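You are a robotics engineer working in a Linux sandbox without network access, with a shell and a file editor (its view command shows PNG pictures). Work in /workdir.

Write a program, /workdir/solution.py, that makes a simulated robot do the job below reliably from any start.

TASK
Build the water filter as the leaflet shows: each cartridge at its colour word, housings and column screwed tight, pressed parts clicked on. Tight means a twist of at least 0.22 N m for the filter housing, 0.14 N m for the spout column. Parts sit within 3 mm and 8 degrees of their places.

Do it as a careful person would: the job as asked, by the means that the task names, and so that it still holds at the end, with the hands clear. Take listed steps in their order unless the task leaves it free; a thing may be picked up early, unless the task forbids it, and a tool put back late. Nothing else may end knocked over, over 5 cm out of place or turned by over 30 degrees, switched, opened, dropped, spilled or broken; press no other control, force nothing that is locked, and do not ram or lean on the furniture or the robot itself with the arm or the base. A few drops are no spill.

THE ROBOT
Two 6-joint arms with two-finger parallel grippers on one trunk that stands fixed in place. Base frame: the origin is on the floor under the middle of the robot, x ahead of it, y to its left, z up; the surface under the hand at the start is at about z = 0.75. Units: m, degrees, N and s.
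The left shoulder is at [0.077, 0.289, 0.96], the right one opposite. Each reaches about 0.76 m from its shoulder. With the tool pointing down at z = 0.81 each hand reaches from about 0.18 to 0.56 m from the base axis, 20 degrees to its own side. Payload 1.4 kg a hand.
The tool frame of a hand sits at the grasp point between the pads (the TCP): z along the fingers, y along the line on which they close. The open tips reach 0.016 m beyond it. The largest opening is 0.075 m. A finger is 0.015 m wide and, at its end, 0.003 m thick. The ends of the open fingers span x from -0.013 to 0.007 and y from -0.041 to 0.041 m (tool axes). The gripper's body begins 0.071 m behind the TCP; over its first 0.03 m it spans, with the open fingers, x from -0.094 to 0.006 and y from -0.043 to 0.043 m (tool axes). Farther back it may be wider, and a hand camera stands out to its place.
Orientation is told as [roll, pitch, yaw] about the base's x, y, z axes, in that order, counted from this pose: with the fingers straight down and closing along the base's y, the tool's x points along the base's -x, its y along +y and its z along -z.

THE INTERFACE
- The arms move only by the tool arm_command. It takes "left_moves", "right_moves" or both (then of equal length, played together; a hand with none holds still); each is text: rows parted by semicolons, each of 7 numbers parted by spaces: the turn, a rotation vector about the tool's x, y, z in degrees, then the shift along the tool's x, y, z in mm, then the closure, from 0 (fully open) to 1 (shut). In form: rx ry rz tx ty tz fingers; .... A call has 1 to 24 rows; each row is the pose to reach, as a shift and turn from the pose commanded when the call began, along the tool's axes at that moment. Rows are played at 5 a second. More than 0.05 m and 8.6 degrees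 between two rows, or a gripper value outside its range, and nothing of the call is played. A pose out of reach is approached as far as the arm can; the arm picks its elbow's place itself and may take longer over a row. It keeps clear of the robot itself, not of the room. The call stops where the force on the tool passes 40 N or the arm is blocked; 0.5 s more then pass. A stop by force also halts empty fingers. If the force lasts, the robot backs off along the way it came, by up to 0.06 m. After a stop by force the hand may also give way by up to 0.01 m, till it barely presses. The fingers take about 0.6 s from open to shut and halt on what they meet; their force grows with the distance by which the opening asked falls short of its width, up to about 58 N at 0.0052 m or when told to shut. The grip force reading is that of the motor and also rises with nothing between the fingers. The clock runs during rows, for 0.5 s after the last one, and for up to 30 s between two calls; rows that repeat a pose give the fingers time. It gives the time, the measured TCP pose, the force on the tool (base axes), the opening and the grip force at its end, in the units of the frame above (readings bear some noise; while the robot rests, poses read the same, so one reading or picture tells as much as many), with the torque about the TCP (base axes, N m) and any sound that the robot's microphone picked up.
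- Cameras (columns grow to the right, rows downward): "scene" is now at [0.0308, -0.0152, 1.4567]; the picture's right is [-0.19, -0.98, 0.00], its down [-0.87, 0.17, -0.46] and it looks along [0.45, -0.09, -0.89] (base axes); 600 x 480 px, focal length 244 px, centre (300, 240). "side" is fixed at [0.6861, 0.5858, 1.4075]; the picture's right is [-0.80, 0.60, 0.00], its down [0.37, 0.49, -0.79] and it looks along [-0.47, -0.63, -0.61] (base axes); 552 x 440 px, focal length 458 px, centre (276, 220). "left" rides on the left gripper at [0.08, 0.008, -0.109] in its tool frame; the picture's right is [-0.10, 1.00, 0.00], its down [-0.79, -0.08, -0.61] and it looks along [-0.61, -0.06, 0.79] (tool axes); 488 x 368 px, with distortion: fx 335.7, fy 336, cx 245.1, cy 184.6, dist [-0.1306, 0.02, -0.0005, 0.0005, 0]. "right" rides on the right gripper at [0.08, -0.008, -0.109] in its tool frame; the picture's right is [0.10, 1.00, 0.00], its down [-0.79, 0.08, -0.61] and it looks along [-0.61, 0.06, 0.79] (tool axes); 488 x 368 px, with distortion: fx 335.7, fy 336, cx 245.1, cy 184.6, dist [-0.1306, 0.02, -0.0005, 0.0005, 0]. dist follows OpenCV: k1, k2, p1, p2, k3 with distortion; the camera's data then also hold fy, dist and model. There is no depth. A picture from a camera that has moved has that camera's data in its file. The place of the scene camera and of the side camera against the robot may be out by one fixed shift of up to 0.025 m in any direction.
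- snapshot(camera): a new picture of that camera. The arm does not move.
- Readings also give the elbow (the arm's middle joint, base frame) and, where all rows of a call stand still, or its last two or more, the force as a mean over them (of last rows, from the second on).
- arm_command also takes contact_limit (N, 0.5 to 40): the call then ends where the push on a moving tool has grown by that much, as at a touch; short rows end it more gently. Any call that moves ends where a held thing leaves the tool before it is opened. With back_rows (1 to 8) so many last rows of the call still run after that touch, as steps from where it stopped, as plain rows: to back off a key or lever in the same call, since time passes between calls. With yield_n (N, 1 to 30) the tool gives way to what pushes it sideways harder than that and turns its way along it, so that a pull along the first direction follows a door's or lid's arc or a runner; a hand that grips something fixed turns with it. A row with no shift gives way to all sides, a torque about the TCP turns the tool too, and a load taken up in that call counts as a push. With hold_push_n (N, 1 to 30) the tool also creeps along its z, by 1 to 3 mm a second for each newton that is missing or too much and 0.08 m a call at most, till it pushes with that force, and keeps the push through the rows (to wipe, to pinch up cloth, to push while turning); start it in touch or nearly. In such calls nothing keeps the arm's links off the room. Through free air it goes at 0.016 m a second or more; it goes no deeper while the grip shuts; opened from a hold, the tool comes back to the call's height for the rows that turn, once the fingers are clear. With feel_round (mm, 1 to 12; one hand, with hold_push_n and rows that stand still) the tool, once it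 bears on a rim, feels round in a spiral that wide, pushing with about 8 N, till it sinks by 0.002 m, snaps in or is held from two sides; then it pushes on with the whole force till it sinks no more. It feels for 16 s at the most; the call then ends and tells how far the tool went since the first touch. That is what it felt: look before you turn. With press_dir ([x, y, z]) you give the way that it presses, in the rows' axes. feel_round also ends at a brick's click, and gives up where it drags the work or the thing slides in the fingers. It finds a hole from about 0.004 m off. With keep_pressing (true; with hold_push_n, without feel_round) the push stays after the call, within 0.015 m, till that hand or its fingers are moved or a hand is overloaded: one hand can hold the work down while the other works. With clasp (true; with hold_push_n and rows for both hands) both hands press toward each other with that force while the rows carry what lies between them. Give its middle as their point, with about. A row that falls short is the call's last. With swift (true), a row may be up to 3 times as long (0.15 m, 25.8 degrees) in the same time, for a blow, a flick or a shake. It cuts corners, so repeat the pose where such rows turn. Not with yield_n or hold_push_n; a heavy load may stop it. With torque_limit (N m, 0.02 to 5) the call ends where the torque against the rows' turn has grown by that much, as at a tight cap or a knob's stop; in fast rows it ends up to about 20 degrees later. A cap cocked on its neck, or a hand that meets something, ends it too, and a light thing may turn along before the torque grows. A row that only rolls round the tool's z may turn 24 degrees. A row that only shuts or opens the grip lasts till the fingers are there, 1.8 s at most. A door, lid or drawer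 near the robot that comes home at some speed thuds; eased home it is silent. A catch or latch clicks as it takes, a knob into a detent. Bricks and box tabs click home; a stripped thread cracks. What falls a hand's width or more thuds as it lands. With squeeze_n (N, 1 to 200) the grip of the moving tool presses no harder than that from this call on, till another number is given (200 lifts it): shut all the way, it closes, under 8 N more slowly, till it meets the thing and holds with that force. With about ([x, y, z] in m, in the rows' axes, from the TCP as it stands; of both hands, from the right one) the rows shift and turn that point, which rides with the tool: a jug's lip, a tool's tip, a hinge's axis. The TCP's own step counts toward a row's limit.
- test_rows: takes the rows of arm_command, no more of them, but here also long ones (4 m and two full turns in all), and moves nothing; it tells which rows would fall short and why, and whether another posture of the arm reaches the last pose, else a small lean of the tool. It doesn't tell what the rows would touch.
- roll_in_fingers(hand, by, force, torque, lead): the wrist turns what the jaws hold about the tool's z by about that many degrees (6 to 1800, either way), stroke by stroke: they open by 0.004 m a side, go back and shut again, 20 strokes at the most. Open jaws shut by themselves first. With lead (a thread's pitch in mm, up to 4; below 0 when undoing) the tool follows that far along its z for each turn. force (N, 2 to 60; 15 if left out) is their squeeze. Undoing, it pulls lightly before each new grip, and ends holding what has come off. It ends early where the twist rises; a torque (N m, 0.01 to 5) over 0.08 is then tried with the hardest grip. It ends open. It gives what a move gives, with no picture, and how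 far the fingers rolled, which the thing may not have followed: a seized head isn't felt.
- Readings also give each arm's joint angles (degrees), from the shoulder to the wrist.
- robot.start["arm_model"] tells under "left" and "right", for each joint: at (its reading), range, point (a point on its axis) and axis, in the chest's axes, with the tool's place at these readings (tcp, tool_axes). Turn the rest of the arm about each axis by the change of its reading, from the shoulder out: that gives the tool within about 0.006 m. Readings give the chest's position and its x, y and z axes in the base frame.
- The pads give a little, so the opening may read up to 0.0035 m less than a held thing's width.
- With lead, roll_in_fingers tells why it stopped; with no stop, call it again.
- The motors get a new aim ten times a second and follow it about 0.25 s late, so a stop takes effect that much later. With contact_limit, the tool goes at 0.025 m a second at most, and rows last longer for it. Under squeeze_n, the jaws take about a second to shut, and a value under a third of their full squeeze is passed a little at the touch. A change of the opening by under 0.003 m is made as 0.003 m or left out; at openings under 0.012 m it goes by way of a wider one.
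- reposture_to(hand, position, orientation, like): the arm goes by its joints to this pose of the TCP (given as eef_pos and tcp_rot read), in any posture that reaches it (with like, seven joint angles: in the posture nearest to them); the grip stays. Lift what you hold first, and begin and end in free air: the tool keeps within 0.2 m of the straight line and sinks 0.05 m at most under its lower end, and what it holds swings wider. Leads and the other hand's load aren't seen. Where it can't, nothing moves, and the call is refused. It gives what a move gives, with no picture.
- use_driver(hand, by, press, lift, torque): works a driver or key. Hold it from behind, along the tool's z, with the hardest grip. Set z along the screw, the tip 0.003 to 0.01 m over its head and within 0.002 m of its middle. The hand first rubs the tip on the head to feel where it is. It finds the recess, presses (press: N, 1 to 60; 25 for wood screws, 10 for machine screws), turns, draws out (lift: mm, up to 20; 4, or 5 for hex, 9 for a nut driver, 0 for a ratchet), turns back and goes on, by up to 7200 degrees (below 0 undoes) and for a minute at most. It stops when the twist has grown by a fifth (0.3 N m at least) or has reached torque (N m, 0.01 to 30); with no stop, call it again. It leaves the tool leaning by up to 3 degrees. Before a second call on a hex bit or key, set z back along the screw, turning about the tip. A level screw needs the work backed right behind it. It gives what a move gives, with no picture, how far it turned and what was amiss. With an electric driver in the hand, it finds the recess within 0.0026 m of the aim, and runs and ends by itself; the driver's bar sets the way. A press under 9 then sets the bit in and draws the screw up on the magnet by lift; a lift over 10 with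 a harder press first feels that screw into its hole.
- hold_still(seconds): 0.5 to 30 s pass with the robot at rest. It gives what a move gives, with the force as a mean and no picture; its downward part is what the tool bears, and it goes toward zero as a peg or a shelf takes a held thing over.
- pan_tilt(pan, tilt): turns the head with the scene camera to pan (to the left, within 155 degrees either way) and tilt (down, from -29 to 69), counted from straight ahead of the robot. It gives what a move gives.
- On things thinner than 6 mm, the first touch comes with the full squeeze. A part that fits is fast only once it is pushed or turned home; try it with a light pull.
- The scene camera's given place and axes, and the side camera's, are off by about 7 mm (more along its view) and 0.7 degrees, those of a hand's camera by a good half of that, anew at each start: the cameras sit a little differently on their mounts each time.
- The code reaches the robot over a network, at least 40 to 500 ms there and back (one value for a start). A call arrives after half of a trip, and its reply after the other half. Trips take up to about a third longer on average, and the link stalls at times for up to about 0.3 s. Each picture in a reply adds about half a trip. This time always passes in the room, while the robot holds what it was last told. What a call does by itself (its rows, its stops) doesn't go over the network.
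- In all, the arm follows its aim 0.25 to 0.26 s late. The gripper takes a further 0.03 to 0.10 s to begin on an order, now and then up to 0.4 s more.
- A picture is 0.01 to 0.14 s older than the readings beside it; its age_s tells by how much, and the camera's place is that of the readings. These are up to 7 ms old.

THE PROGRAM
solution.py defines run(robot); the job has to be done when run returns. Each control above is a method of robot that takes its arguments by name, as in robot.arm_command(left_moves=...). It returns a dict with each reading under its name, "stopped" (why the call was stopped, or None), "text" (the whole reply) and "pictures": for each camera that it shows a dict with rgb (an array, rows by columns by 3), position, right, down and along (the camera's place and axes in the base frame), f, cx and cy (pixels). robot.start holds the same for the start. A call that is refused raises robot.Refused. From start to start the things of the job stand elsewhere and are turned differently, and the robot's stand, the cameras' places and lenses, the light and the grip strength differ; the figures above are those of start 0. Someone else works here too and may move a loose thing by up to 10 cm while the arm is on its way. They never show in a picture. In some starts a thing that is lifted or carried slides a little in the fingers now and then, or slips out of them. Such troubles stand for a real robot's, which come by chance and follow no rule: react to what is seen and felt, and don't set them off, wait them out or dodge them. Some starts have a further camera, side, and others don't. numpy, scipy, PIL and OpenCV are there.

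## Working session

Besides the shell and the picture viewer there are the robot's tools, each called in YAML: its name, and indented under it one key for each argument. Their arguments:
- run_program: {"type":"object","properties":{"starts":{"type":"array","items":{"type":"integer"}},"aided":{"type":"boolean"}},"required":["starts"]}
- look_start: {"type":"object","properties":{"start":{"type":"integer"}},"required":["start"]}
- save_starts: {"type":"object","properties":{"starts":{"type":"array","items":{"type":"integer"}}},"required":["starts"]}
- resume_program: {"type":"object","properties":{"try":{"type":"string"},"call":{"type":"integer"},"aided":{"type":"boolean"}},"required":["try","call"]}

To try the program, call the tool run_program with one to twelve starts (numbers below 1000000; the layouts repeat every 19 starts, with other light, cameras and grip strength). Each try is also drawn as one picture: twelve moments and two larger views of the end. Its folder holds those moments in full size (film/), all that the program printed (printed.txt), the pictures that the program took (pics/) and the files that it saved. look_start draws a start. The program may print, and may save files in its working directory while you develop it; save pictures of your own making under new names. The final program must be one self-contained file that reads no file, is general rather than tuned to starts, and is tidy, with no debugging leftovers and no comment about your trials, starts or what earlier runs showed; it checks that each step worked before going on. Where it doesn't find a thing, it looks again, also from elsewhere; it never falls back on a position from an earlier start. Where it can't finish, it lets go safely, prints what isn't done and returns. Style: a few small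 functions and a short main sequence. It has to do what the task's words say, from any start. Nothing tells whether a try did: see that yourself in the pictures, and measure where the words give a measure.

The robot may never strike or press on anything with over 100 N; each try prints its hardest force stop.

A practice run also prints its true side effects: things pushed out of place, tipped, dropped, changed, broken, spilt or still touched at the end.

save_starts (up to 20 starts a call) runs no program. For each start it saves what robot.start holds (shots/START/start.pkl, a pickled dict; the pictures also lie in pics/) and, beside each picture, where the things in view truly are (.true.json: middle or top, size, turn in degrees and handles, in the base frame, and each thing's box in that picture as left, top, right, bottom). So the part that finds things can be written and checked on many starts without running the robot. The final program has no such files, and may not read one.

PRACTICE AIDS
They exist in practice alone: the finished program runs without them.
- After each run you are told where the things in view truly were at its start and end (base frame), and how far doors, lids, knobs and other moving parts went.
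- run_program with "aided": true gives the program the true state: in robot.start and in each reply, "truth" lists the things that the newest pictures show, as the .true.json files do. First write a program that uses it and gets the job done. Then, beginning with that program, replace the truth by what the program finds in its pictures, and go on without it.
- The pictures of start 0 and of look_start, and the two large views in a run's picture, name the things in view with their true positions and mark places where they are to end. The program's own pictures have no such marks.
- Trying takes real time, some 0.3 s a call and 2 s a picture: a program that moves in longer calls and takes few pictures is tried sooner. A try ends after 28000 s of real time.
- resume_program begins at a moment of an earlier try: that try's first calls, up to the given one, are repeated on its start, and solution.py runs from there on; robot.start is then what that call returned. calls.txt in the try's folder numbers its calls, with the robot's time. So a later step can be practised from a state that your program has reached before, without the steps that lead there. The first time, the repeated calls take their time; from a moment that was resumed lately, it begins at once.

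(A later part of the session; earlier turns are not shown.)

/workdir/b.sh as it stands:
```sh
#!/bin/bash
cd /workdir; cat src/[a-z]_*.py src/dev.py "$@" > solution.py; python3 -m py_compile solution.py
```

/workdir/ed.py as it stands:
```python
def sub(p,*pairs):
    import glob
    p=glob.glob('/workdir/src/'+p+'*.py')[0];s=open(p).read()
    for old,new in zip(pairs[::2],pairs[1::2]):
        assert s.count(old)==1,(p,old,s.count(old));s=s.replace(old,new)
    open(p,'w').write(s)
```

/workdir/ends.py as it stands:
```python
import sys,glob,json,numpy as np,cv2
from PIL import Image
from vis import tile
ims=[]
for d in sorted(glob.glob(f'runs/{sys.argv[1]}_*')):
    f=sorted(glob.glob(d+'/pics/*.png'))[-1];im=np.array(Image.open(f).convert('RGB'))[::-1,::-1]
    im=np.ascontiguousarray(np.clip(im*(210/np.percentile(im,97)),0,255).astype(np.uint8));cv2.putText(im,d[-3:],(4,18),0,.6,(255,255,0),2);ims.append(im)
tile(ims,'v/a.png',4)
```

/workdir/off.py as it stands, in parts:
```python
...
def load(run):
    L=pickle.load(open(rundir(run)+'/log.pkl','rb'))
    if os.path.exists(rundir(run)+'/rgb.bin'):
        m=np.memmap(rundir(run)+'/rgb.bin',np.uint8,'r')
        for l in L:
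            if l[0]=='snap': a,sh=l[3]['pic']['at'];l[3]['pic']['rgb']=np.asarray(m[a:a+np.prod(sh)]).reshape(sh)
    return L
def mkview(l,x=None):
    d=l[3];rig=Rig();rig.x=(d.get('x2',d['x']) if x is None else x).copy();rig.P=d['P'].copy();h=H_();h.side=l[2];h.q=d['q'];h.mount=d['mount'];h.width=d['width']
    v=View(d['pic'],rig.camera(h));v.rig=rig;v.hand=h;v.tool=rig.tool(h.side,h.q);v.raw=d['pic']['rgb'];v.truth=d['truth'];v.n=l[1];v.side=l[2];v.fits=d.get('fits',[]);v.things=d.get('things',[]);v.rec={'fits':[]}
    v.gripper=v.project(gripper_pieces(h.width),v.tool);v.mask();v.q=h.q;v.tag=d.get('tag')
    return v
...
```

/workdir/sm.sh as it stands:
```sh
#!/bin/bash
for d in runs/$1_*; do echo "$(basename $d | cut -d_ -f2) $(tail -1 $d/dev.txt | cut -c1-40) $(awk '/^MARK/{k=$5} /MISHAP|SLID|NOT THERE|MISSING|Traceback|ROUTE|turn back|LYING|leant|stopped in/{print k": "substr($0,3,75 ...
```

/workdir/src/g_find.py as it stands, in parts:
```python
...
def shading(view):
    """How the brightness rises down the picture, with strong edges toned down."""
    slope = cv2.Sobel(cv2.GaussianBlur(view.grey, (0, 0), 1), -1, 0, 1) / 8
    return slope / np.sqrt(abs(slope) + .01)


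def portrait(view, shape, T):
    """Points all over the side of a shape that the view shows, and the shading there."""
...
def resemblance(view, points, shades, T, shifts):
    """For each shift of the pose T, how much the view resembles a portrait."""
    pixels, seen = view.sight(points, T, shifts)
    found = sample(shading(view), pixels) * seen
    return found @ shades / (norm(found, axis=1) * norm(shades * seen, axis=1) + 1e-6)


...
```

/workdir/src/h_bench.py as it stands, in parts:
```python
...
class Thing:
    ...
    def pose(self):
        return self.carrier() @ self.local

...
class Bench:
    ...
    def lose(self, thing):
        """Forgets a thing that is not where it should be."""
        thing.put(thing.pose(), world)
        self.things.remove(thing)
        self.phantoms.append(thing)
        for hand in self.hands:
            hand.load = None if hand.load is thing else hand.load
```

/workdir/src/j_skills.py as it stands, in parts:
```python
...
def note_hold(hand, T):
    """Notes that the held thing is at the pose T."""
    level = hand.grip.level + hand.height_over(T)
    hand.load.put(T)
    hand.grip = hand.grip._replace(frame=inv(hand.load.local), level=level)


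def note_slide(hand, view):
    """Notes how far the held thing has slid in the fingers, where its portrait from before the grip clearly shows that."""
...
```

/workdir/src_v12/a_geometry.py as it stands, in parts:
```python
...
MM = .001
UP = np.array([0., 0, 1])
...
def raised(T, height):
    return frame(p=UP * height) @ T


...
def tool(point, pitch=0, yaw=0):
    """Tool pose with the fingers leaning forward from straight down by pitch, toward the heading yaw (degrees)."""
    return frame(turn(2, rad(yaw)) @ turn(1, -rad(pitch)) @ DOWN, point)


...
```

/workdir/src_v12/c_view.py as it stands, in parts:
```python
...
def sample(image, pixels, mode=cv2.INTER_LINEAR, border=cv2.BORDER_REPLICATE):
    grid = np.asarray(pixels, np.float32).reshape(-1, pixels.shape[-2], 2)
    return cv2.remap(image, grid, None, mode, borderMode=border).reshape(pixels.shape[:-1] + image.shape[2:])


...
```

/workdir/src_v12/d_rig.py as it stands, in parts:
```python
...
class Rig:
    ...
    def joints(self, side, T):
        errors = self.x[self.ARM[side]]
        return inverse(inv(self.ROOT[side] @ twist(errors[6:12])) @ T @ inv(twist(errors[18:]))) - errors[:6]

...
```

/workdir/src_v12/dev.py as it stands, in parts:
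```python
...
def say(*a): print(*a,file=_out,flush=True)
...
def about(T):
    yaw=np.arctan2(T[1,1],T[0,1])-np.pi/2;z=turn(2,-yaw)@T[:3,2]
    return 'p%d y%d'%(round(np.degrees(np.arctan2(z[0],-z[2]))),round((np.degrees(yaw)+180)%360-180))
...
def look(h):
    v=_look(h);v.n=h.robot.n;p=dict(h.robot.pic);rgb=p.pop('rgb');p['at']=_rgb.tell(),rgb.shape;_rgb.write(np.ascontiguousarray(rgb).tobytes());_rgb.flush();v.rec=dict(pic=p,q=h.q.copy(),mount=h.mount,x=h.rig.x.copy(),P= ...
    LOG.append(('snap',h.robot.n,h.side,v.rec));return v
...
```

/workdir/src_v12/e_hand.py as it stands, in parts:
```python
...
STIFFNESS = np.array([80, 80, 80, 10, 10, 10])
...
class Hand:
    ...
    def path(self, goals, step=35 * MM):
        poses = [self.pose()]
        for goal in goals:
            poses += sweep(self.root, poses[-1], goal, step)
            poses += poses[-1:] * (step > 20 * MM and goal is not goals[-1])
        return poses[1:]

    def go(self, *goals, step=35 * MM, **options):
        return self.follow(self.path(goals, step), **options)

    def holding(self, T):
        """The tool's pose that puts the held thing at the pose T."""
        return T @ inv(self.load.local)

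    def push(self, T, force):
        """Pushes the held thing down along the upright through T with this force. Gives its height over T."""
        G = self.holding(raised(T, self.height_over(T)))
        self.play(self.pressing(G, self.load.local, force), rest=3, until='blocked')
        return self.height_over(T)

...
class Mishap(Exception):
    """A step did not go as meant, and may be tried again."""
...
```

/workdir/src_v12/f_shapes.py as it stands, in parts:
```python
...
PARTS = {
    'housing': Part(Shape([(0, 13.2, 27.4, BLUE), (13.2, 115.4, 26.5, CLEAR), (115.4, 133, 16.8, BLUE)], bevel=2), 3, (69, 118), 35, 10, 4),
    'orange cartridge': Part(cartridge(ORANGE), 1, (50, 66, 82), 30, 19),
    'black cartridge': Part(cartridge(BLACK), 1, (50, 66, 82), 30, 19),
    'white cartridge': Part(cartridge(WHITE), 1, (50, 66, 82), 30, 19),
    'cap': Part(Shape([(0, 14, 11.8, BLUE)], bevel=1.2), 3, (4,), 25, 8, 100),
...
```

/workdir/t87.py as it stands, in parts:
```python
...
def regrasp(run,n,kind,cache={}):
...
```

```bash
cd /workdir && cat > t90.py <<'E'
from off import *
import re
for d in sorted(glob.glob('runs/03[37]_*')):
    run=d.split('/')[1];L=load(run)
    marks=[(l[1],l[2]['left']) for l in L if l[0]=='mark']
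    m=[n for n,left in marks if left==3]
    if not m: continue
    S=[l for l in L if l[0]=='snap' and l[1]>m[0] and any(f[0]=='column' for f in l[3]['fits'])]
    S=[l for l in S if len(l[3]['fits'])>=2 and l[3]['fits'][0][0]=='column']
    l=S[1] if len(S)>1 else S[0];v=mkview(l);T=v.fits[0][2];local=inv(v.tool)@T
    tl=raised(v.tool,-.018);q=v.rig.joints(v.side,tl)
    feet=np.array([(v.rig.tool(v.side,q+dd)@local)[:3,3] for dd in np.eye(7,6)*1e-6]);J=(feet[:6]-feet[6])/1e-6
    print(run,v.side,T[:3,3].round(3),about(v.tool),'Jz',J[:,2].round(2),'mm/N %.2f'%((J[:,2]**2/STIFFNESS).sum()*1000),re.findall(r'thread height.*',open(d+'/dev.txt').read())[-1:])
E
python3 t90.py
```

```text
033_start153 right [ 0.499 -0.188  0.81 ] p40 y30 Jz [-0.   -0.44 -0.33 -0.12  0.02  0.  ] mm/N 5.19 ['thread height 5.4 lift 1.1']
033_start154 right [ 0.449 -0.184  0.807] p41 y30 Jz [-0.   -0.39 -0.32 -0.13  0.02  0.  ] mm/N 4.84 ['thread height 4.2 lift 1.7']
033_start157 right [ 0.43  -0.056  0.812] p34 y90 Jz [-0.01 -0.41 -0.28 -0.04  0.06  0.  ] mm/N 3.65 ['thread height 4.4 lift 1.7']
033_start158 right [ 0.398 -0.234  0.808] p41 y30 Jz [ 0.   -0.33 -0.31 -0.12  0.03  0.  ] mm/N 4.10 ['thread height 5.9 lift 0.1']
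033_start159 right [ 0.507 -0.191  0.81 ] p42 y30 Jz [-0.   -0.44 -0.33 -0.13  0.02  0.  ] mm/N 5.40 ['thread height 4.5 lift 2.0']
033_start162 right [ 0.401 -0.181  0.81 ] p39 y30 Jz [-0.   -0.34 -0.31 -0.12  0.01 -0.  ] mm/N 4.01 ['thread height 4.9 lift 1.1']
033_start163 right [ 0.298 -0.081  0.808] p33 y45 Jz [-0.   -0.29 -0.31 -0.1  -0.   -0.  ] mm/N 3.37 ['thread height 8.0 lift 4.8']
033_start165 right [ 0.495 -0.135  0.809] p42 y45 Jz [-0.   -0.44 -0.33 -0.12  0.03 -0.  ] mm/N 5.38 ['thread height 3.5 lift 2.4']
033_start167 right [ 0.344 -0.082  0.809] p36 y30 Jz [-0.   -0.35 -0.3  -0.11 -0.01 -0.  ] mm/N 3.82 ['thread height 6.6 lift 0.8']
033_start170 right [ 0.457 -0.185  0.809] p41 y45 Jz [-0.   -0.39 -0.31 -0.11  0.04  0.  ] mm/N 4.57 ['thread height 4.1 lift 1.8']
033_start171 right [ 0.298 -0.138  0.806] p35 y45 Jz [-0.   -0.28 -0.31 -0.11  0.01 -0.  ] mm/N 3.47 ['thread height 3.7 lift 0.2']
033_start182 right [ 0.305 -0.082  0.809] p35 y30 Jz [-0.   -0.29 -0.31 -0.11 -0.02 -0.  ] mm/N 3.50 ['thread height 4.6 lift 1.1']
037_start250 right [ 0.397 -0.125  0.808] p39 y45 Jz [-0.01 -0.34 -0.31 -0.12  0.02 -0.  ] mm/N 4.13 ['thread height 4.1 lift 2.0']
037_start251 right [ 0.407 -0.086  0.809] p41 y45 Jz [-0.   -0.39 -0.32 -0.13  0.02 -0.  ] mm/N 4.85 ['thread height 4.8 lift 0.7']
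037_start252 right [ 0.431 -0.073  0.811] p34 y90 Jz [-0.01 -0.41 -0.27 -0.04  0.06  0.  ] mm/N 3.52 ['thread height 5.3 lift 1.7']
037_start253 right [ 0.402 -0.234  0.81 ] p42 y30 Jz [ 0.   -0.33 -0.31 -0.12  0.03  0.  ] mm/N 4.16 ['thread height 4.9 lift 0.9']
037_start254 right [ 0.503 -0.19   0.808] p40 y30 Jz [-0.   -0.43 -0.33 -0.12  0.02 -0.  ] mm/N 5.19 ['thread height 4.5 lift 1.9']
037_start255 right [ 0.465 -0.146  0.81 ] p41 y30 Jz [-0.   -0.43 -0.33 -0.12  0.01 -0.  ] mm/N 5.13 ['thread height 4.7 lift -0.3']
037_start258 right [ 0.301 -0.083  0.812] p29 y30 Jz [-0.   -0.29 -0.29 -0.08 -0.01 -0.  ] mm/N 2.67 ['thread height 4.6 lift 1.2']
037_start262 right [ 0.343 -0.087  0.811] p38 y30 Jz [-0.   -0.34 -0.31 -0.12 -0.01  0.  ] mm/N 4.05 ['thread height 4.6 lift 0.5']
037_start263 right [ 0.419 -0.083  0.807] p39 y45 Jz [-0.   -0.38 -0.32 -0.12  0.01 -0.  ] mm/N 4.67 ['thread height 3.7 lift 2.0']
037_start266 right [ 0.295 -0.132  0.807] p34 y30 Jz [-0.   -0.28 -0.31 -0.11 -0.01 -0.  ] mm/N 3.33 ['thread height 4.9 lift 0.3']
037_start267 right [ 0.498 -0.189  0.809] p42 y30 Jz [-0.   -0.44 -0.33 -0.13  0.02  0.  ] mm/N 5.42 ['thread height 4.1 lift 0.9']
```

```bash
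cd /workdir && python3 - <<'E'
from ed import sub
sub('j_', '''    """Notes how far the held thing has slid in the fingers, where its portrait from before the grip clearly shows that."""
    if hand.load.portrait and len(hand.load.portrait[0]):
        shifts = np.array([view.tool[:3, 1] * y + UP * z for z in np.arange(-30, 12, .5) for y in (-1, 0, 1)]) * MM
        scores = resemblance(view, *hand.load.portrait, hand.load.pose(), shifts)
        say('    #%d portrait %.2f at %.1f, here %.2f' % (view.n, scores.max(), shifts[scores.argmax(), 2] * 1000, scores[abs(shifts[:, 2]) < 2 * MM].max()))
        if scores.max() > max(.45, scores[abs(shifts[:, 2]) < 2 * MM].max() + .33):
            say('   SLID by portrait %.1f' % (shifts[scores.argmax(), 2] * 1000))
            note_hold(hand, raised(hand.load.pose(), shifts[scores.argmax(), 2]))
''','''    """Notes where the held thing's portrait from before the grip clearly shows that it has slid. True if it has."""
    shifts = np.array([view.tool[:3, 1] * y + UP * z for z in np.arange(-30, 12, .5) for y in (-1, 0, 1)]) * MM
    scores = resemblance(view, *hand.load.portrait, hand.load.pose(), shifts)
    slid = scores.max() > max(.45, scores[abs(shifts[:, 2]) < 2 * MM].max() + .33)
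    say('    #%d portrait %.2f at %.1f, here %.2f' % (view.n, scores.max(), shifts[scores.argmax(), 2] * 1000, scores[abs(shifts[:, 2]) < 2 * MM].max()))
    if slid: say('   SLID by portrait %.1f' % (shifts[scores.argmax(), 2] * 1000))
    note_hold(hand, raised(hand.load.pose(), shifts[scores.argmax(), 2] * slid))
    return slid
''',
'''    note_slide(hand, view)
''','''    if thing.portrait:
        note_slide(hand, view)
''',
'''        hand.go(hand.holding(raised(seat, (part.entry + 7) * MM)), step=5 * MM, free=False)
''','''        hand.go(hand.holding(raised(seat, (part.entry + 7) * MM)), step=5 * MM, free=False)
        if hand.load.portrait and note_slide(hand, hand.look()):
            raise Mishap(f'the {hand.load.kind} slid in the fingers')
''',
'''        lift = hand.push(turned, -3) - height
        say('    thread height %.1f lift %.1f'%(height*1000, lift*1000))
        if lift < 5 * MM:
''','''        lifts = np.diff([height, hand.push(turned, -3), hand.push(turned, -3)])
        say('    thread height %.1f lift %.1f %.1f'%(height*1000, *lifts*1000))
        if lifts[0] < 6 * MM and lifts[1] < 2.5 * MM:
''',
'''raised(seat, height + lift)''','''raised(seat, height + lifts.sum())''',
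'''till a pull shows that it has caught''','''till two pulls show that it has caught''',
'''            if axis is None:
                bench.lose(thing)''','''            if axis is None or hand.width < grip.width / 2:
                bench.lose(thing)''')
sub('g_','''    """Points all over the side of a shape that the view shows, and the shading there."""''','''    """Points all over the side of a shape that the view shows, and the shading there; None if it shows too little."""''',
'''    return points[seen], sample(shading(view), pixels)[seen]''','''    return (points[seen], sample(shading(view), pixels)[seen]) if seen.sum() > 100 else None''')
E
grep -n "_replace\|id(grip)" src/*.py | cut -c1-160; ./b.sh; python3 t88.py housing 6 | tail -3; python3 - <<'E'
import sys;sys.argv=['x']
sys.path.insert(0,'/workdir')
import os;os.chdir('/workdir')
from t87 import *
for k in ('column','spout','housing','white'):
    h=[h for h in H if k in h[2]][3];g=regrasp(h[0],h[1],h[2]);t=time.time();P=off.portrait(g[0],PARTS[h[2]].shape,g[1]);print(k,len(P[0]),time.time()-t)
E
```

```text
src/i_plan.py:95:        if (hand, id(grip)) not in self.known:
src/i_plan.py:101:            self.known[hand, id(grip)] = costs.min(), poses[costs.argmin()]
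src/i_plan.py:102:        return self.known[hand, id(grip)]
src/j_skills.py:119:    hand.grip = hand.grip._replace(frame=inv(hand.load.local), level=level)
src/j_skills.py:232:PINCHES = [wall_grip(24, .5, pitch, turn + off, (off / 15) ** 2)._replace(width=8 * MM)
7251 454 451 housin gq 0.72 [-3.    0.83  0.47  0.22] | kept dz -3.2 q 0.78 slid dz -3.2 q 0.78
housing 34 ncc [0.586 0.805] margin [0.289 0.419 0.5  ]
column 1368 0.00670623779296875
spout 2191 0.040874481201171875
housing 326 0.004133939743041992
white 2004 0.008431196212768555
```

run_program:
  starts: [312,313,314,315,316,317,318,319,320,321,322,323]
  aided: true

```text
start 312: the program ran to its end; ended at 1390 s after 683 calls; force stops 0; side effects: none; picture: runs/039_start312/film.png
truly, at the start (base frame, m): filter base middle [0.511, -0.094, 0.776], turned -87.0 degrees; housing seal middle [0.589, -0.303, 0.764], turned 47.0 degrees; sediment cartridge middle [0.417, 0.236, 0.808], turned 179.0 degrees; cartridge cap middle [0.355, 0.295, 0.761], turned -90.0 degrees; housing seal middle [0.555, -0.385, 0.763], turned -90.0 degrees; carbon cartridge middle [0.45, 0.115, 0.808], turned -90.0 degrees; cartridge cap middle [0.355, 0.205, 0.761], turned -90.0 degrees; housing seal middle [0.572, -0.488, 0.76], turned -30.0 degrees; mineral cartridge middle [0.45, 0.295, 0.808], turned -90.0 degrees; cartridge cap middle [0.355, 0.115, 0.761], turned -90.0 degrees; inlet strainer middle [0.355, -0.285, 0.764], turned -90.0 degrees; flow limiter middle [0.45, -0.285, 0.764], turned -90.0 degrees; filter housing middle [0.529, 0.266, 0.82], turned 20.0 degrees; filter housing middle [0.675, 0.263, 0.816], turned 15.0 degrees; filter housing middle [0.55, 0.115, 0.82], turned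 -90.0 degrees; inlet elbow middle [0.363, -0.35, 0.772], turned -90.0 degrees
truly, at the end (base frame, m): filter base middle [0.502, -0.092, 0.776], turned -86.0 degrees; housing seal middle [0.53, -0.172, 0.782], turned 122.0 degrees; sediment cartridge middle [0.519, -0.009, 0.834], turned 161.0 degrees; cartridge cap middle [0.519, -0.009, 0.887], turned -123.0 degrees; housing seal middle [0.525, -0.091, 0.782], turned 7.0 degrees; carbon cartridge middle [0.525, -0.091, 0.834], turned -125.0 degrees; cartridge cap middle [0.525, -0.091, 0.887], turned -125.0 degrees; housing seal middle [0.52, -0.01, 0.782], turned 81.0 degrees; mineral cartridge middle [0.531, -0.173, 0.834], turned -105.0 degrees; cartridge cap middle [0.531, -0.174, 0.887], turned -135.0 degrees; inlet strainer middle [0.459, -0.054, 0.79], turned -62.0 degrees; flow limiter middle [0.464, -0.136, 0.79], turned -60.0 degrees; filter housing middle [0.525, -0.091, 0.851], turned -5.0 degrees; filter housing middle [0.519, -0.009, 0.851], turned -11.0 degrees; filter housing middle [0.531, -0.173, 0.851], turned -84.0 degrees; inlet elbow middle [0.451, -0.055, 0.799], turned -86.0 degrees

start 313: the program ran to its end; ended at 1577 s after 715 calls; force stops 0; side effects: none; picture: runs/039_start313/film.png
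truly, at the start (base frame, m): filter base middle [0.5, 0.01, 0.776], turned -90.0 degrees; housing seal middle [0.509, -0.184, 0.76], turned -116.0 degrees; sediment cartridge middle [0.442, 0.338, 0.808], turned 11.0 degrees; cartridge cap middle [0.355, 0.395, 0.761], turned -90.0 degrees; housing seal middle [0.555, -0.285, 0.763], turned -90.0 degrees; carbon cartridge middle [0.45, 0.215, 0.808], turned -90.0 degrees; cartridge cap middle [0.355, 0.305, 0.761], turned -90.0 degrees; housing seal middle [0.583, -0.379, 0.764], turned 36.0 degrees; mineral cartridge middle [0.45, 0.395, 0.808], turned -90.0 degrees; cartridge cap middle [0.355, 0.215, 0.761], turned -90.0 degrees; inlet strainer middle [0.355, -0.185, 0.764], turned -90.0 degrees; flow limiter middle [0.45, -0.185, 0.764], turned -90.0 degrees; filter housing middle [0.703, 0.366, 0.816], turned 115.0 degrees; filter housing middle [0.55, 0.305, 0.82], turned -90.0 degrees; filter housing middle [0.55, 0.215, 0.82], turned -90.0 degrees; inlet elbow middle [0.363, -0.25, 0.772], turned -90.0 degrees
truly, at the end (base frame, m): filter base middle [0.493, 0.013, 0.776], turned -87.0 degrees; housing seal middle [0.52, -0.068, 0.782], turned -177.0 degrees; sediment cartridge middle [0.511, 0.096, 0.834], turned -23.0 degrees; cartridge cap middle [0.511, 0.095, 0.887], turned -123.0 degrees; housing seal middle [0.515, 0.014, 0.782], turned -1.0 degrees; carbon cartridge middle [0.515, 0.014, 0.834], turned -105.0 degrees; cartridge cap middle [0.516, 0.013, 0.887], turned -120.0 degrees; housing seal middle [0.511, 0.095, 0.782], turned 146.0 degrees; mineral cartridge middle [0.521, -0.067, 0.834], turned -90.0 degrees; cartridge cap middle [0.521, -0.067, 0.887], turned -115.0 degrees;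 inlet strainer middle [0.45, 0.051, 0.79], turned -59.0 degrees; flow limiter middle [0.454, -0.031, 0.79], turned -59.0 degrees; filter housing middle [0.511, 0.096, 0.851], turned 98.0 degrees; filter housing middle [0.516, 0.014, 0.851], turned -130.0 degrees; filter housing middle [0.521, -0.068, 0.851], turned -99.0 degrees; inlet elbow middle [0.443, 0.051, 0.799], turned -86.0 degrees

start 314: the program ran to its end; ended at 1418 s after 688 calls; force stops 0; side effects: none; picture: runs/039_start314/film.png
truly, at the start (base frame, m): filter base middle [0.45, -0.14, 0.776], turned -90.0 degrees; housing seal middle [0.541, -0.323, 0.764], turned 19.0 degrees; sediment cartridge middle [0.378, 0.169, 0.808], turned -96.0 degrees; cartridge cap middle [0.292, 0.268, 0.761], turned -96.0 degrees; housing seal middle [0.513, -0.413, 0.76], turned 96.0 degrees; carbon cartridge middle [0.368, 0.08, 0.808], turned -96.0 degrees; cartridge cap middle [0.283, 0.179, 0.761], turned -96.0 degrees; housing seal middle [0.542, -0.528, 0.764], turned 15.0 degrees; mineral cartridge middle [0.387, 0.259, 0.808], turned -96.0 degrees; cartridge cap middle [0.274, 0.089, 0.761], turned -96.0 degrees; inlet strainer middle [0.303, -0.341, 0.764], turned -87.0 degrees; flow limiter middle [0.398, -0.337, 0.764], turned -87.0 degrees; filter housing middle [0.605, 0.211, 0.816], turned -11.0 degrees; filter housing middle [0.477, 0.159, 0.82], turned -96.0 degrees; filter housing middle [0.468, 0.07, 0.82], turned -96.0 degrees; inlet elbow middle [0.314, -0.405, 0.772], turned -87.0 degrees
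truly, at the end (base frame, m): filter base middle [0.443, -0.138, 0.776], turned -87.0 degrees; housing seal middle [0.471, -0.219, 0.782], turned 91.0 degrees; sediment cartridge middle [0.462, -0.054, 0.834], turned -110.0 degrees; cartridge cap middle [0.462, -0.055, 0.887], turned -82.0 degrees; housing seal middle [0.466, -0.136, 0.782], turned 173.0 degrees; carbon cartridge middle [0.466, -0.137, 0.834], turned -126.0 degrees; cartridge cap middle [0.466, -0.137, 0.887], turned -140.0 degrees; housing seal middle [0.463, -0.055, 0.782], turned 123.0 degrees; mineral cartridge middle [0.47, -0.219, 0.834], turned -141.0 degrees; cartridge cap middle [0.47, -0.22, 0.887], turned -141.0 degrees; filter housing middle [0.462, -0.055, 0.851], turned -20.0 degrees; filter housing middle [0.466, -0.137, 0.851], turned -136.0 degrees; filter housing middle [0.47, -0.219, 0.851], turned -114.0 degrees; inlet elbow middle [0.393, -0.099, 0.799], turned -86.0 degrees; spout column middle [0.404, -0.181, 0.817], turned -159.0 degrees; swivel spout middle [0.375, -0.182, 0.885], turned -88.0 degrees

start 315: the program ran to its end; ended at 1783 s after 802 calls; force stops 0; side effects: none; picture: runs/039_start315/film.png
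truly, at the start (base frame, m): filter base middle [0.35, -0.04, 0.776], turned -90.0 degrees; housing seal middle [0.425, -0.246, 0.764], turned -168.0 degrees; sediment cartridge middle [0.268, 0.252, 0.808], turned -91.0 degrees; cartridge cap middle [0.175, 0.344, 0.761], turned -91.0 degrees; housing seal middle [0.405, -0.335, 0.763], turned -90.0 degrees; carbon cartridge middle [0.266, 0.162, 0.808], turned -91.0 degrees; cartridge cap middle [0.173, 0.255, 0.761], turned -91.0 degrees; housing seal middle [0.438, -0.418, 0.764], turned 46.0 degrees; mineral cartridge middle [0.27, 0.342, 0.808], turned -91.0 degrees; cartridge cap middle [0.171, 0.165, 0.761], turned -91.0 degrees; inlet strainer middle [0.205, -0.235, 0.764], turned -90.0 degrees; flow limiter middle [0.3, -0.235, 0.764], turned -90.0 degrees; filter housing middle [0.487, 0.331, 0.816], turned -117.0 degrees; filter housing middle [0.368, 0.25, 0.82], turned -91.0 degrees; filter housing middle [0.366, 0.16, 0.82], turned -91.0 degrees; inlet elbow middle [0.213, -0.3, 0.772], turned -90.0 degrees
truly, at the end (base frame, m): filter base middle [0.343, -0.039, 0.776], turned -89.0 degrees; housing seal middle [0.367, -0.12, 0.782], turned 154.0 degrees; sediment cartridge middle [0.365, 0.043, 0.834], turned -108.0 degrees; cartridge cap middle [0.365, -0.039, 0.887], turned -57.0 degrees; housing seal middle [0.367, -0.039, 0.782], turned 15.0 degrees; carbon cartridge middle [0.366, -0.039, 0.834], turned -106.0 degrees; cartridge cap middle [0.366, 0.043, 0.887], turned 163.0 degrees; housing seal middle [0.366, 0.043, 0.782], turned 170.0 degrees; mineral cartridge middle [0.367, -0.121, 0.834], turned 176.0 degrees; cartridge cap middle [0.367, -0.121, 0.887], turned 118.0 degrees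; flow limiter middle [0.303, -0.081, 0.79], turned -89.0 degrees; filter housing middle [0.365, 0.043, 0.851], turned -139.0 degrees; filter housing middle [0.366, -0.039, 0.851], turned -130.0 degrees; filter housing middle [0.367, -0.121, 0.851], turned -102.0 degrees; inlet elbow middle [0.295, 0.002, 0.799], turned -91.0 degrees; spout column middle [0.303, -0.08, 0.817], turned -95.0 degrees

start 316: the program ran to its end; ended at 1310 s after 651 calls; force stops 0; side effects: none; picture: runs/039_start316/film.png
truly, at the start (base frame, m): filter base middle [0.455, -0.044, 0.776], turned -90.0 degrees; housing seal middle [0.461, -0.219, 0.761], turned 163.0 degrees; sediment cartridge middle [0.424, 0.25, 0.808], turned -90.0 degrees; cartridge cap middle [0.329, 0.34, 0.761], turned -90.0 degrees; housing seal middle [0.521, -0.334, 0.763], turned 119.0 degrees; carbon cartridge middle [0.425, 0.16, 0.808], turned -90.0 degrees; cartridge cap middle [0.329, 0.25, 0.761], turned -90.0 degrees; housing seal middle [0.48, -0.428, 0.762], turned -9.0 degrees; mineral cartridge middle [0.424, 0.34, 0.808], turned -90.0 degrees; cartridge cap middle [0.33, 0.16, 0.761], turned -90.0 degrees; inlet strainer middle [0.305, -0.235, 0.764], turned -90.0 degrees; flow limiter middle [0.4, -0.235, 0.764], turned -90.0 degrees; filter housing middle [0.461, 0.484, 0.816], turned 84.0 degrees; filter housing middle [0.524, 0.251, 0.82], turned -90.0 degrees; filter housing middle [0.525, 0.161, 0.82], turned -90.0 degrees; inlet elbow middle [0.313, -0.3, 0.772], turned -90.0 degrees
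truly, at the end (base frame, m): filter base middle [0.454, -0.044, 0.776], turned -90.0 degrees; housing seal middle [0.477, -0.125, 0.782], turned 121.0 degrees; sediment cartridge middle [0.477, 0.038, 0.834], turned -105.0 degrees; cartridge cap middle [0.477, 0.038, 0.887], turned -120.0 degrees; housing seal middle [0.478, -0.043, 0.782], turned -129.0 degrees; carbon cartridge middle [0.477, -0.043, 0.834], turned -103.0 degrees; cartridge cap middle [0.477, -0.043, 0.887], turned -122.0 degrees; housing seal middle [0.477, 0.037, 0.782], turned 110.0 degrees; mineral cartridge middle [0.478, -0.126, 0.834], turned -135.0 degrees; cartridge cap middle [0.478, -0.126, 0.887], turned -120.0 degrees; inlet strainer middle [0.414, -0.003, 0.79], turned -45.0 degrees; flow limiter middle [0.414, -0.085, 0.79], turned -75.0 degrees; filter housing middle [0.477, 0.038, 0.851], turned 31.0 degrees; filter housing middle [0.477, -0.044, 0.851], turned -102.0 degrees; filter housing middle [0.478, -0.126, 0.851], turned -85.0 degrees; inlet elbow middle [0.406, -0.003, 0.799], turned -88.0 degrees

start 317: the program ran to its end; ended at 1515 s after 784 calls; force stops 0; side effects: none; picture: runs/039_start317/film.png
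truly, at the start (base frame, m): filter base middle [0.55, -0.09, 0.776], turned -90.0 degrees; housing seal middle [0.552, -0.286, 0.76], turned -36.0 degrees; sediment cartridge middle [0.5, 0.205, 0.808], turned -90.0 degrees; cartridge cap middle [0.405, 0.295, 0.761], turned -90.0 degrees; housing seal middle [0.589, -0.382, 0.763], turned -90.0 degrees; carbon cartridge middle [0.5, 0.115, 0.808], turned -90.0 degrees; cartridge cap middle [0.405, 0.205, 0.761], turned -90.0 degrees; housing seal middle [0.556, -0.471, 0.762], turned 88.0 degrees; mineral cartridge middle [0.5, 0.295, 0.808], turned -90.0 degrees; cartridge cap middle [0.405, 0.115, 0.761], turned -90.0 degrees; inlet strainer middle [0.39, -0.281, 0.764], turned -90.0 degrees; flow limiter middle [0.485, -0.282, 0.764], turned -90.0 degrees; filter housing middle [0.743, 0.346, 0.816], turned 118.0 degrees; filter housing middle [0.706, 0.204, 0.816], turned 6.0 degrees; filter housing middle [0.6, 0.115, 0.82], turned -90.0 degrees; inlet elbow middle [0.397, -0.346, 0.772], turned -90.0 degrees
truly, at the end (base frame, m): filter base middle [0.546, -0.091, 0.776], turned -91.0 degrees; housing seal middle [0.567, -0.173, 0.782], turned -110.0 degrees; sediment cartridge middle [0.569, -0.009, 0.834], turned -104.0 degrees; cartridge cap middle [0.569, -0.008, 0.887], turned -121.0 degrees; housing seal middle [0.569, -0.09, 0.782], turned -3.0 degrees; carbon cartridge middle [0.568, -0.09, 0.834], turned -126.0 degrees; cartridge cap middle [0.568, -0.09, 0.887], turned -140.0 degrees; housing seal middle [0.569, -0.009, 0.782], turned -151.0 degrees; mineral cartridge middle [0.568, -0.174, 0.834], turned -138.0 degrees; cartridge cap middle [0.568, -0.174, 0.887], turned -135.0 degrees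; inlet strainer middle [0.506, -0.049, 0.79], turned -60.0 degrees; flow limiter middle [0.504, -0.131, 0.79], turned -59.0 degrees; filter housing middle [0.57, -0.009, 0.851], turned 90.0 degrees; filter housing middle [0.569, -0.091, 0.851], turned -6.0 degrees; filter housing middle [0.567, -0.173, 0.851], turned -98.0 degrees; inlet elbow middle [0.498, -0.049, 0.799], turned -91.0 degrees

start 318: the program ran to its end; ended at 1567 s after 728 calls; force stops 0; side effects: none; picture: runs/039_start318/film.png
truly, at the start (base frame, m): filter base middle [0.5, -0.04, 0.776], turned -90.0 degrees; housing seal middle [0.619, -0.135, 0.752], turned 66.0 degrees; sediment cartridge middle [0.45, 0.255, 0.808], turned -90.0 degrees; cartridge cap middle [0.355, 0.345, 0.761], turned -90.0 degrees; housing seal middle [0.566, -0.281, 0.76], turned 86.0 degrees; carbon cartridge middle [0.45, 0.165, 0.808], turned -90.0 degrees; cartridge cap middle [0.355, 0.255, 0.761], turned -90.0 degrees; housing seal middle [0.534, -0.444, 0.76], turned 17.0 degrees; mineral cartridge middle [0.45, 0.345, 0.808], turned -90.0 degrees; cartridge cap middle [0.355, 0.165, 0.761], turned -90.0 degrees; inlet strainer middle [0.355, -0.235, 0.764], turned -90.0 degrees; flow limiter middle [0.45, -0.235, 0.764], turned -90.0 degrees; filter housing middle [0.544, 0.462, 0.816], turned -4.0 degrees; filter housing middle [0.55, 0.255, 0.82], turned -90.0 degrees; filter housing middle [0.55, 0.165, 0.82], turned -90.0 degrees; inlet elbow middle [0.363, -0.3, 0.772], turned -90.0 degrees
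truly, at the end (base frame, m): filter base middle [0.495, -0.039, 0.776], turned -92.0 degrees; housing seal middle [0.517, -0.04, 0.782], turned 37.0 degrees; sediment cartridge middle [0.52, 0.042, 0.834], turned -123.0 degrees; cartridge cap middle [0.52, 0.042, 0.887], turned -137.0 degrees; housing seal middle [0.515, -0.122, 0.782], turned 174.0 degrees; carbon cartridge middle [0.518, -0.04, 0.834], turned -97.0 degrees; cartridge cap middle [0.517, -0.04, 0.887], turned -98.0 degrees; housing seal middle [0.52, 0.041, 0.782], turned 145.0 degrees; mineral cartridge middle [0.515, -0.122, 0.834], turned -149.0 degrees; cartridge cap middle [0.515, -0.122, 0.887], turned -136.0 degrees; inlet strainer middle [0.456, 0.003, 0.79], turned -61.0 degrees; flow limiter middle [0.452, -0.079, 0.79], turned -71.0 degrees; filter housing middle [0.521, 0.042, 0.851], turned -44.0 degrees; filter housing middle [0.518, -0.04, 0.851], turned -112.0 degrees; filter housing middle [0.515, -0.122, 0.851], turned -84.0 degrees; inlet elbow middle [0.448, 0.003, 0.799], turned -92.0 degrees

start 319: the program ran to its end; ended at 1627 s after 690 calls; force stops 0; side effects: none; picture: runs/039_start319/film.png
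truly, at the start (base frame, m): filter base middle [0.4, -0.04, 0.776], turned -90.0 degrees; housing seal middle [0.421, -0.238, 0.763], turned -88.0 degrees; sediment cartridge middle [0.349, 0.255, 0.808], turned -88.0 degrees; cartridge cap middle [0.251, 0.341, 0.761], turned -88.0 degrees; housing seal middle [0.425, -0.328, 0.763], turned -88.0 degrees; carbon cartridge middle [0.353, 0.165, 0.808], turned -88.0 degrees; cartridge cap middle [0.254, 0.251, 0.761], turned -88.0 degrees; housing seal middle [0.428, -0.418, 0.763], turned -88.0 degrees; mineral cartridge middle [0.345, 0.345, 0.808], turned -88.0 degrees; cartridge cap middle [0.258, 0.161, 0.761], turned -88.0 degrees; inlet strainer middle [0.221, -0.235, 0.764], turned -88.0 degrees; flow limiter middle [0.316, -0.231, 0.764], turned -88.0 degrees; filter housing middle [0.421, 0.355, 0.82], turned 141.0 degrees; filter housing middle [0.449, 0.259, 0.82], turned -88.0 degrees; filter housing middle [0.453, 0.169, 0.82], turned -88.0 degrees; inlet elbow middle [0.231, -0.299, 0.772], turned -88.0 degrees
truly, at the end (base frame, m): filter base middle [0.394, -0.041, 0.776], turned -92.0 degrees; housing seal middle [0.415, -0.124, 0.782], turned -133.0 degrees; sediment cartridge middle [0.421, 0.039, 0.834], turned -118.0 degrees; cartridge cap middle [0.42, 0.039, 0.887], turned -177.0 degrees; housing seal middle [0.417, -0.043, 0.782], turned 19.0 degrees; carbon cartridge middle [0.417, -0.042, 0.834], turned -117.0 degrees; cartridge cap middle [0.418, -0.042, 0.887], turned -133.0 degrees; housing seal middle [0.421, 0.04, 0.782], turned 16.0 degrees; mineral cartridge middle [0.415, -0.125, 0.834], turned -147.0 degrees; cartridge cap middle [0.415, -0.125, 0.887], turned -133.0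 degrees; inlet strainer middle [0.355, 0.001, 0.79], turned -13.0 degrees; flow limiter middle [0.352, -0.081, 0.79], turned -55.0 degrees; filter housing middle [0.421, 0.04, 0.851], turned 86.0 degrees; filter housing middle [0.417, -0.042, 0.851], turned -133.0 degrees; filter housing middle [0.414, -0.124, 0.851], turned -96.0 degrees; inlet elbow middle [0.348, 0.002, 0.799], turned -92.0 degrees

start 320: the program ran to its end; ended at 1467 s after 698 calls; force stops 0; side effects: none; picture: runs/039_start320/film.png
truly, at the start (base frame, m): filter base middle [0.462, -0.044, 0.776], turned -88.0 degrees; housing seal middle [0.505, -0.245, 0.763], turned -90.0 degrees; sediment cartridge middle [0.393, 0.251, 0.808], turned -2.0 degrees; cartridge cap middle [0.3, 0.159, 0.761], turned -2.0 degrees; housing seal middle [0.495, -0.332, 0.763], turned 86.0 degrees; carbon cartridge middle [0.483, 0.248, 0.808], turned -2.0 degrees; cartridge cap middle [0.39, 0.156, 0.761], turned -2.0 degrees; housing seal middle [0.474, -0.431, 0.761], turned -176.0 degrees; mineral cartridge middle [0.303, 0.254, 0.808], turned -2.0 degrees; cartridge cap middle [0.48, 0.153, 0.761], turned -2.0 degrees; inlet strainer middle [0.305, -0.235, 0.764], turned -90.0 degrees; flow limiter middle [0.4, -0.235, 0.764], turned -90.0 degrees; filter housing middle [0.307, 0.354, 0.82], turned -2.0 degrees; filter housing middle [0.625, 0.292, 0.816], turned 99.0 degrees; filter housing middle [0.487, 0.348, 0.82], turned -2.0 degrees; inlet elbow middle [0.313, -0.3, 0.772], turned -90.0 degrees
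truly, at the end (base frame, m): filter base middle [0.461, -0.044, 0.776], turned -89.0 degrees; housing seal middle [0.486, -0.125, 0.782], turned -143.0 degrees; sediment cartridge middle [0.482, 0.039, 0.834], turned -17.0 degrees; cartridge cap middle [0.482, 0.039, 0.887], turned 13.0 degrees; housing seal middle [0.485, -0.044, 0.782], turned -166.0 degrees; carbon cartridge middle [0.484, -0.043, 0.834], turned -47.0 degrees; cartridge cap middle [0.484, -0.043, 0.887], turned -17.0 degrees; housing seal middle [0.482, 0.038, 0.782], turned -57.0 degrees; mineral cartridge middle [0.487, -0.126, 0.834], turned -92.0 degrees; cartridge cap middle [0.487, -0.126, 0.887], turned -32.0 degrees; inlet strainer middle [0.42, -0.004, 0.79], turned -60.0 degrees; flow limiter middle [0.421, -0.087, 0.79], turned -46.0 degrees; filter housing middle [0.482, 0.038, 0.851], turned -42.0 degrees; filter housing middle [0.486, -0.126, 0.851], turned 60.0 degrees; filter housing middle [0.484, -0.044, 0.851], turned -41.0 degrees; inlet elbow middle [0.412, -0.004, 0.799], turned -87.0 degrees

start 321: the program ran to its end; ended at 1583 s after 704 calls; force stops 0; side effects: none; picture: runs/039_start321/film.png
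truly, at the start (base frame, m): filter base middle [0.45, -0.04, 0.776], turned -90.0 degrees; housing seal middle [0.497, -0.216, 0.762], turned 16.0 degrees; sediment cartridge middle [0.4, 0.255, 0.808], turned -90.0 degrees; cartridge cap middle [0.305, 0.345, 0.761], turned -90.0 degrees; housing seal middle [0.562, -0.132, 0.752], turned 13.0 degrees; carbon cartridge middle [0.4, 0.165, 0.808], turned -90.0 degrees; cartridge cap middle [0.305, 0.255, 0.761], turned -90.0 degrees; housing seal middle [0.478, -0.381, 0.762], turned 38.0 degrees; mineral cartridge middle [0.4, 0.345, 0.808], turned -90.0 degrees; cartridge cap middle [0.305, 0.165, 0.761], turned -90.0 degrees; inlet strainer middle [0.305, -0.235, 0.764], turned -90.0 degrees; flow limiter middle [0.4, -0.235, 0.764], turned -90.0 degrees; filter housing middle [0.592, 0.348, 0.816], turned 23.0 degrees; filter housing middle [0.486, 0.316, 0.82], turned -141.0 degrees; filter housing middle [0.5, 0.165, 0.82], turned -90.0 degrees; inlet elbow middle [0.313, -0.3, 0.772], turned -90.0 degrees
truly, at the end (base frame, m): filter base middle [0.448, -0.04, 0.776], turned -90.0 degrees; housing seal middle [0.471, -0.123, 0.782], turned -39.0 degrees; sediment cartridge middle [0.471, 0.042, 0.834], turned -118.0 degrees; cartridge cap middle [0.472, 0.042, 0.887], turned -148.0 degrees; housing seal middle [0.472, -0.041, 0.782], turned -52.0 degrees; carbon cartridge middle [0.471, -0.04, 0.834], turned -123.0 degrees; cartridge cap middle [0.471, -0.041, 0.887], turned -93.0 degrees; housing seal middle [0.472, 0.041, 0.782], turned 153.0 degrees; mineral cartridge middle [0.471, -0.123, 0.834], turned -148.0 degrees; cartridge cap middle [0.472, -0.123, 0.887], turned -135.0 degrees; inlet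 strainer middle [0.408, 0.001, 0.79], turned -65.0 degrees; flow limiter middle [0.408, -0.081, 0.79], turned -75.0 degrees; filter housing middle [0.472, 0.041, 0.851], turned -32.0 degrees; filter housing middle [0.471, -0.041, 0.851], turned -180.0 degrees; filter housing middle [0.471, -0.123, 0.851], turned -98.0 degrees; inlet elbow middle [0.401, 0.001, 0.799], turned -89.0 degrees

start 322: the program ran to its end; ended at 1279 s after 651 calls; force stops 0; side effects: none; picture: runs/039_start322/film.png
truly, at the start (base frame, m): filter base middle [0.5, -0.14, 0.776], turned -90.0 degrees; housing seal middle [0.611, -0.219, 0.752], turned 175.0 degrees; sediment cartridge middle [0.426, 0.152, 0.808], turned -89.0 degrees; cartridge cap middle [0.33, 0.24, 0.761], turned -89.0 degrees; housing seal middle [0.565, -0.355, 0.764], turned -63.0 degrees; carbon cartridge middle [0.428, 0.062, 0.808], turned -89.0 degrees; cartridge cap middle [0.331, 0.15, 0.761], turned -89.0 degrees; housing seal middle [0.512, -0.529, 0.762], turned -113.0 degrees; mineral cartridge middle [0.425, 0.242, 0.808], turned -89.0 degrees; cartridge cap middle [0.333, 0.06, 0.761], turned -89.0 degrees; inlet strainer middle [0.332, -0.334, 0.764], turned -91.0 degrees; flow limiter middle [0.427, -0.335, 0.764], turned -91.0 degrees; filter housing middle [0.506, 0.244, 0.82], turned -127.0 degrees; filter housing middle [0.526, 0.153, 0.82], turned -89.0 degrees; filter housing middle [0.528, 0.063, 0.82], turned -89.0 degrees; inlet elbow middle [0.339, -0.399, 0.772], turned -91.0 degrees
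truly, at the end (base frame, m): filter base middle [0.495, -0.14, 0.776], turned -90.0 degrees; housing seal middle [0.518, -0.14, 0.782], turned 130.0 degrees; sediment cartridge middle [0.518, -0.058, 0.834], turned -103.0 degrees; cartridge cap middle [0.519, -0.058, 0.887], turned -118.0 degrees; housing seal middle [0.518, -0.222, 0.782], turned 12.0 degrees; carbon cartridge middle [0.518, -0.141, 0.834], turned -120.0 degrees; cartridge cap middle [0.519, -0.141, 0.887], turned -134.0 degrees; housing seal middle [0.519, -0.059, 0.782], turned -6.0 degrees; mineral cartridge middle [0.518, -0.222, 0.834], turned -108.0 degrees; cartridge cap middle [0.518, -0.223, 0.887], turned -120.0 degrees; filter housing middle [0.518, -0.058, 0.851], turned -136.0 degrees; filter housing middle [0.518, -0.14, 0.851], turned -99.0 degrees; filter housing middle [0.518, -0.222, 0.851], turned -99.0 degrees; inlet elbow middle [0.447, -0.099, 0.799], turned -89.0 degrees; spout column middle [0.454, -0.181, 0.817], turned -33.0 degrees; swivel spout middle [0.425, -0.181, 0.885], turned -90.0 degrees

start 323: the program ran to its end; ended at 1806 s after 736 calls; force stops 0; side effects: none; picture: runs/039_start323/film.png
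truly, at the start (base frame, m): filter base middle [0.35, -0.09, 0.776], turned -90.0 degrees; housing seal middle [0.384, -0.273, 0.76], turned 130.0 degrees; sediment cartridge middle [0.3, 0.205, 0.808], turned -90.0 degrees; cartridge cap middle [0.205, 0.295, 0.761], turned -90.0 degrees; housing seal middle [0.411, -0.383, 0.763], turned -91.0 degrees; carbon cartridge middle [0.3, 0.115, 0.808], turned -90.0 degrees; cartridge cap middle [0.205, 0.205, 0.761], turned -90.0 degrees; housing seal middle [0.384, -0.475, 0.762], turned -113.0 degrees; mineral cartridge middle [0.3, 0.295, 0.808], turned -90.0 degrees; cartridge cap middle [0.205, 0.115, 0.761], turned -90.0 degrees; inlet strainer middle [0.213, -0.28, 0.764], turned -91.0 degrees; flow limiter middle [0.308, -0.281, 0.764], turned -91.0 degrees; filter housing middle [0.425, 0.299, 0.82], turned -16.0 degrees; filter housing middle [0.519, 0.199, 0.816], turned 158.0 degrees; filter housing middle [0.4, 0.115, 0.82], turned -90.0 degrees; inlet elbow middle [0.22, -0.345, 0.772], turned -91.0 degrees
truly, at the end (base frame, m): filter base middle [0.342, -0.093, 0.776], turned -90.0 degrees; housing seal middle [0.365, -0.175, 0.782], turned 85.0 degrees; sediment cartridge middle [0.366, -0.011, 0.834], turned -106.0 degrees; cartridge cap middle [0.365, -0.011, 0.887], turned -14.0 degrees; housing seal middle [0.365, -0.094, 0.782], turned 12.0 degrees; carbon cartridge middle [0.364, -0.093, 0.834], turned -135.0 degrees; cartridge cap middle [0.365, -0.094, 0.887], turned 149.0 degrees; housing seal middle [0.366, -0.011, 0.782], turned 10.0 degrees; mineral cartridge middle [0.364, -0.176, 0.834], turned -106.0 degrees; cartridge cap middle [0.363, -0.175, 0.887], turned -166.0 degrees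; inlet strainer middle [0.301, -0.052, 0.79], turned 120.0 degrees; flow limiter middle [0.301, -0.133, 0.79], turned -1.0 degrees; filter housing middle [0.366, -0.011, 0.851], turned -69.0 degrees; filter housing middle [0.365, -0.093, 0.851], turned 110.0 degrees; filter housing middle [0.364, -0.175, 0.851], turned -99.0 degrees; inlet elbow middle [0.294, -0.051, 0.799], turned -91.0 degrees
```

```bash
cd /workdir && ./sm.sh 039; cat runs/039_*/printed.txt | head; grep -h "thread height" runs/039_*/dev.txt | awk '{print $3,$5,$6}' | sort -k3 -n | tr '\n' '|'; python3 ends.py 039
```

```text
start312 END 683 t=1390 cpu 129 rss 267 3: stopped in row 5 (left hand): the held thing left the tool; the|
start313 END 715 t=1576 cpu 138 rss 275 1: stopped in row 8 (left hand): the held thing left the tool; the|1: MISHAP the seal did not lie down round its collar|17: stopped in row 4 (right hand): the arm was blocked; the comman|
start314 END 688 t=1418 cpu 146 rss 271 2: MISHAP the fingers missed the seal|
start315 END 802 t=1783 cpu 314 rss 266 9: MISHAP the cap did not go in|9: ROUTE margin -14.4 [array([0.4, 0. , 0.9])]|12: SLID by portrait -22.5|12: SLID 22.4|
start316 END 651 t=1310 cpu 131 rss 268 5: SLID 32.7|
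start317 END 784 t=1515 cpu 131 rss 275 7: MISHAP the cap did not go in|11: stopped in row 5 (left hand): the arm was blocked; the commande|17: stopped in row 4 (right hand): the arm was blocked; the comman|17: stopped in row 11 (right hand): the arm was blocked; the comma|
start318 END 728 t=1567 cpu 133 rss 273 16: SLID by portrait -3.5|
start319 END 690 t=1627 cpu 162 rss 268 
start320 END 698 t=1467 cpu 146 rss 270 2: MISHAP the fingers missed the seal|
start321 END 704 t=1583 cpu 139 rss 270 2: ROUTE margin -38.2 [array([ 0.5, -0.1, 0.8])]|
start322 END 651 t=1279 cpu 131 rss 271 4: SLID by portrait -5.5|
start323 END 736 t=1806 cpu 476 rss 267 2 15: MISHAP the elbow could not be brought to its place|
4.4 1.6 -0.2|10.1 0.1 0.0|10.2 -0.6 -0.0|10.5 0.6 0.0|11.0 0.1 -0.0|4.3 1.2 -0.0|4.6 0.8 -0.0|5.6 0.1 0.0|7.9 1.3 0.0|8.0 2.4 0.0|8.5 0.9 0.0|8.5 1.5 -0.0|8.5 3.3 -0.0|8.6 1.2 0.0|8.7 0.8 0.0|8.8 1.4 0.0|9.0 1.3 0.0|10.1 0.9 0.1|11.0 -0.2 0.1|12.2 1.3 0.1|3.6 0.3 0.1|4.6 1.8 0.1|5.1 2.0 0.1|5.3 0.8 0.1|5.3 2.2 0.1|5.6 1.5 0.1|7.8 3.7 0.1|8.0 2.2 0.1|8.3 1.4 0.1|8.5 2.0 0.1|8.7 0.7 0.1|8.7 1.8 0.1|8.7 2.0 0.1|8.8 1.2 0.1|8.9 0.7 0.1|9.0 1.7 0.1|9.0 2.1 0.1|9.2 1.1 0.1|9.2 1.5 0.1|9.2 1.5 0.1|9.6 0.4 0.1|9.7 0.6 0.1|9.7 1.4 0.1|10.1 1.1 0.2|10.1 1.2 0.2|4.8 1.8 0.2|5.0 2.5 0.2|7.8 2.6 0.2|10.0 8.0 5.5|10.6 9.0 6.1|9.2 4.2 9.7|12.2 11.4 10.0|12.6 9.5 10.2|12.5 9.8 10.9|12.8 10.0 11.5|14.6 10.0 12.8|12.5 11.4 12.9|13.7 11.6 15.5|9.6 12.2 18.0|
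```

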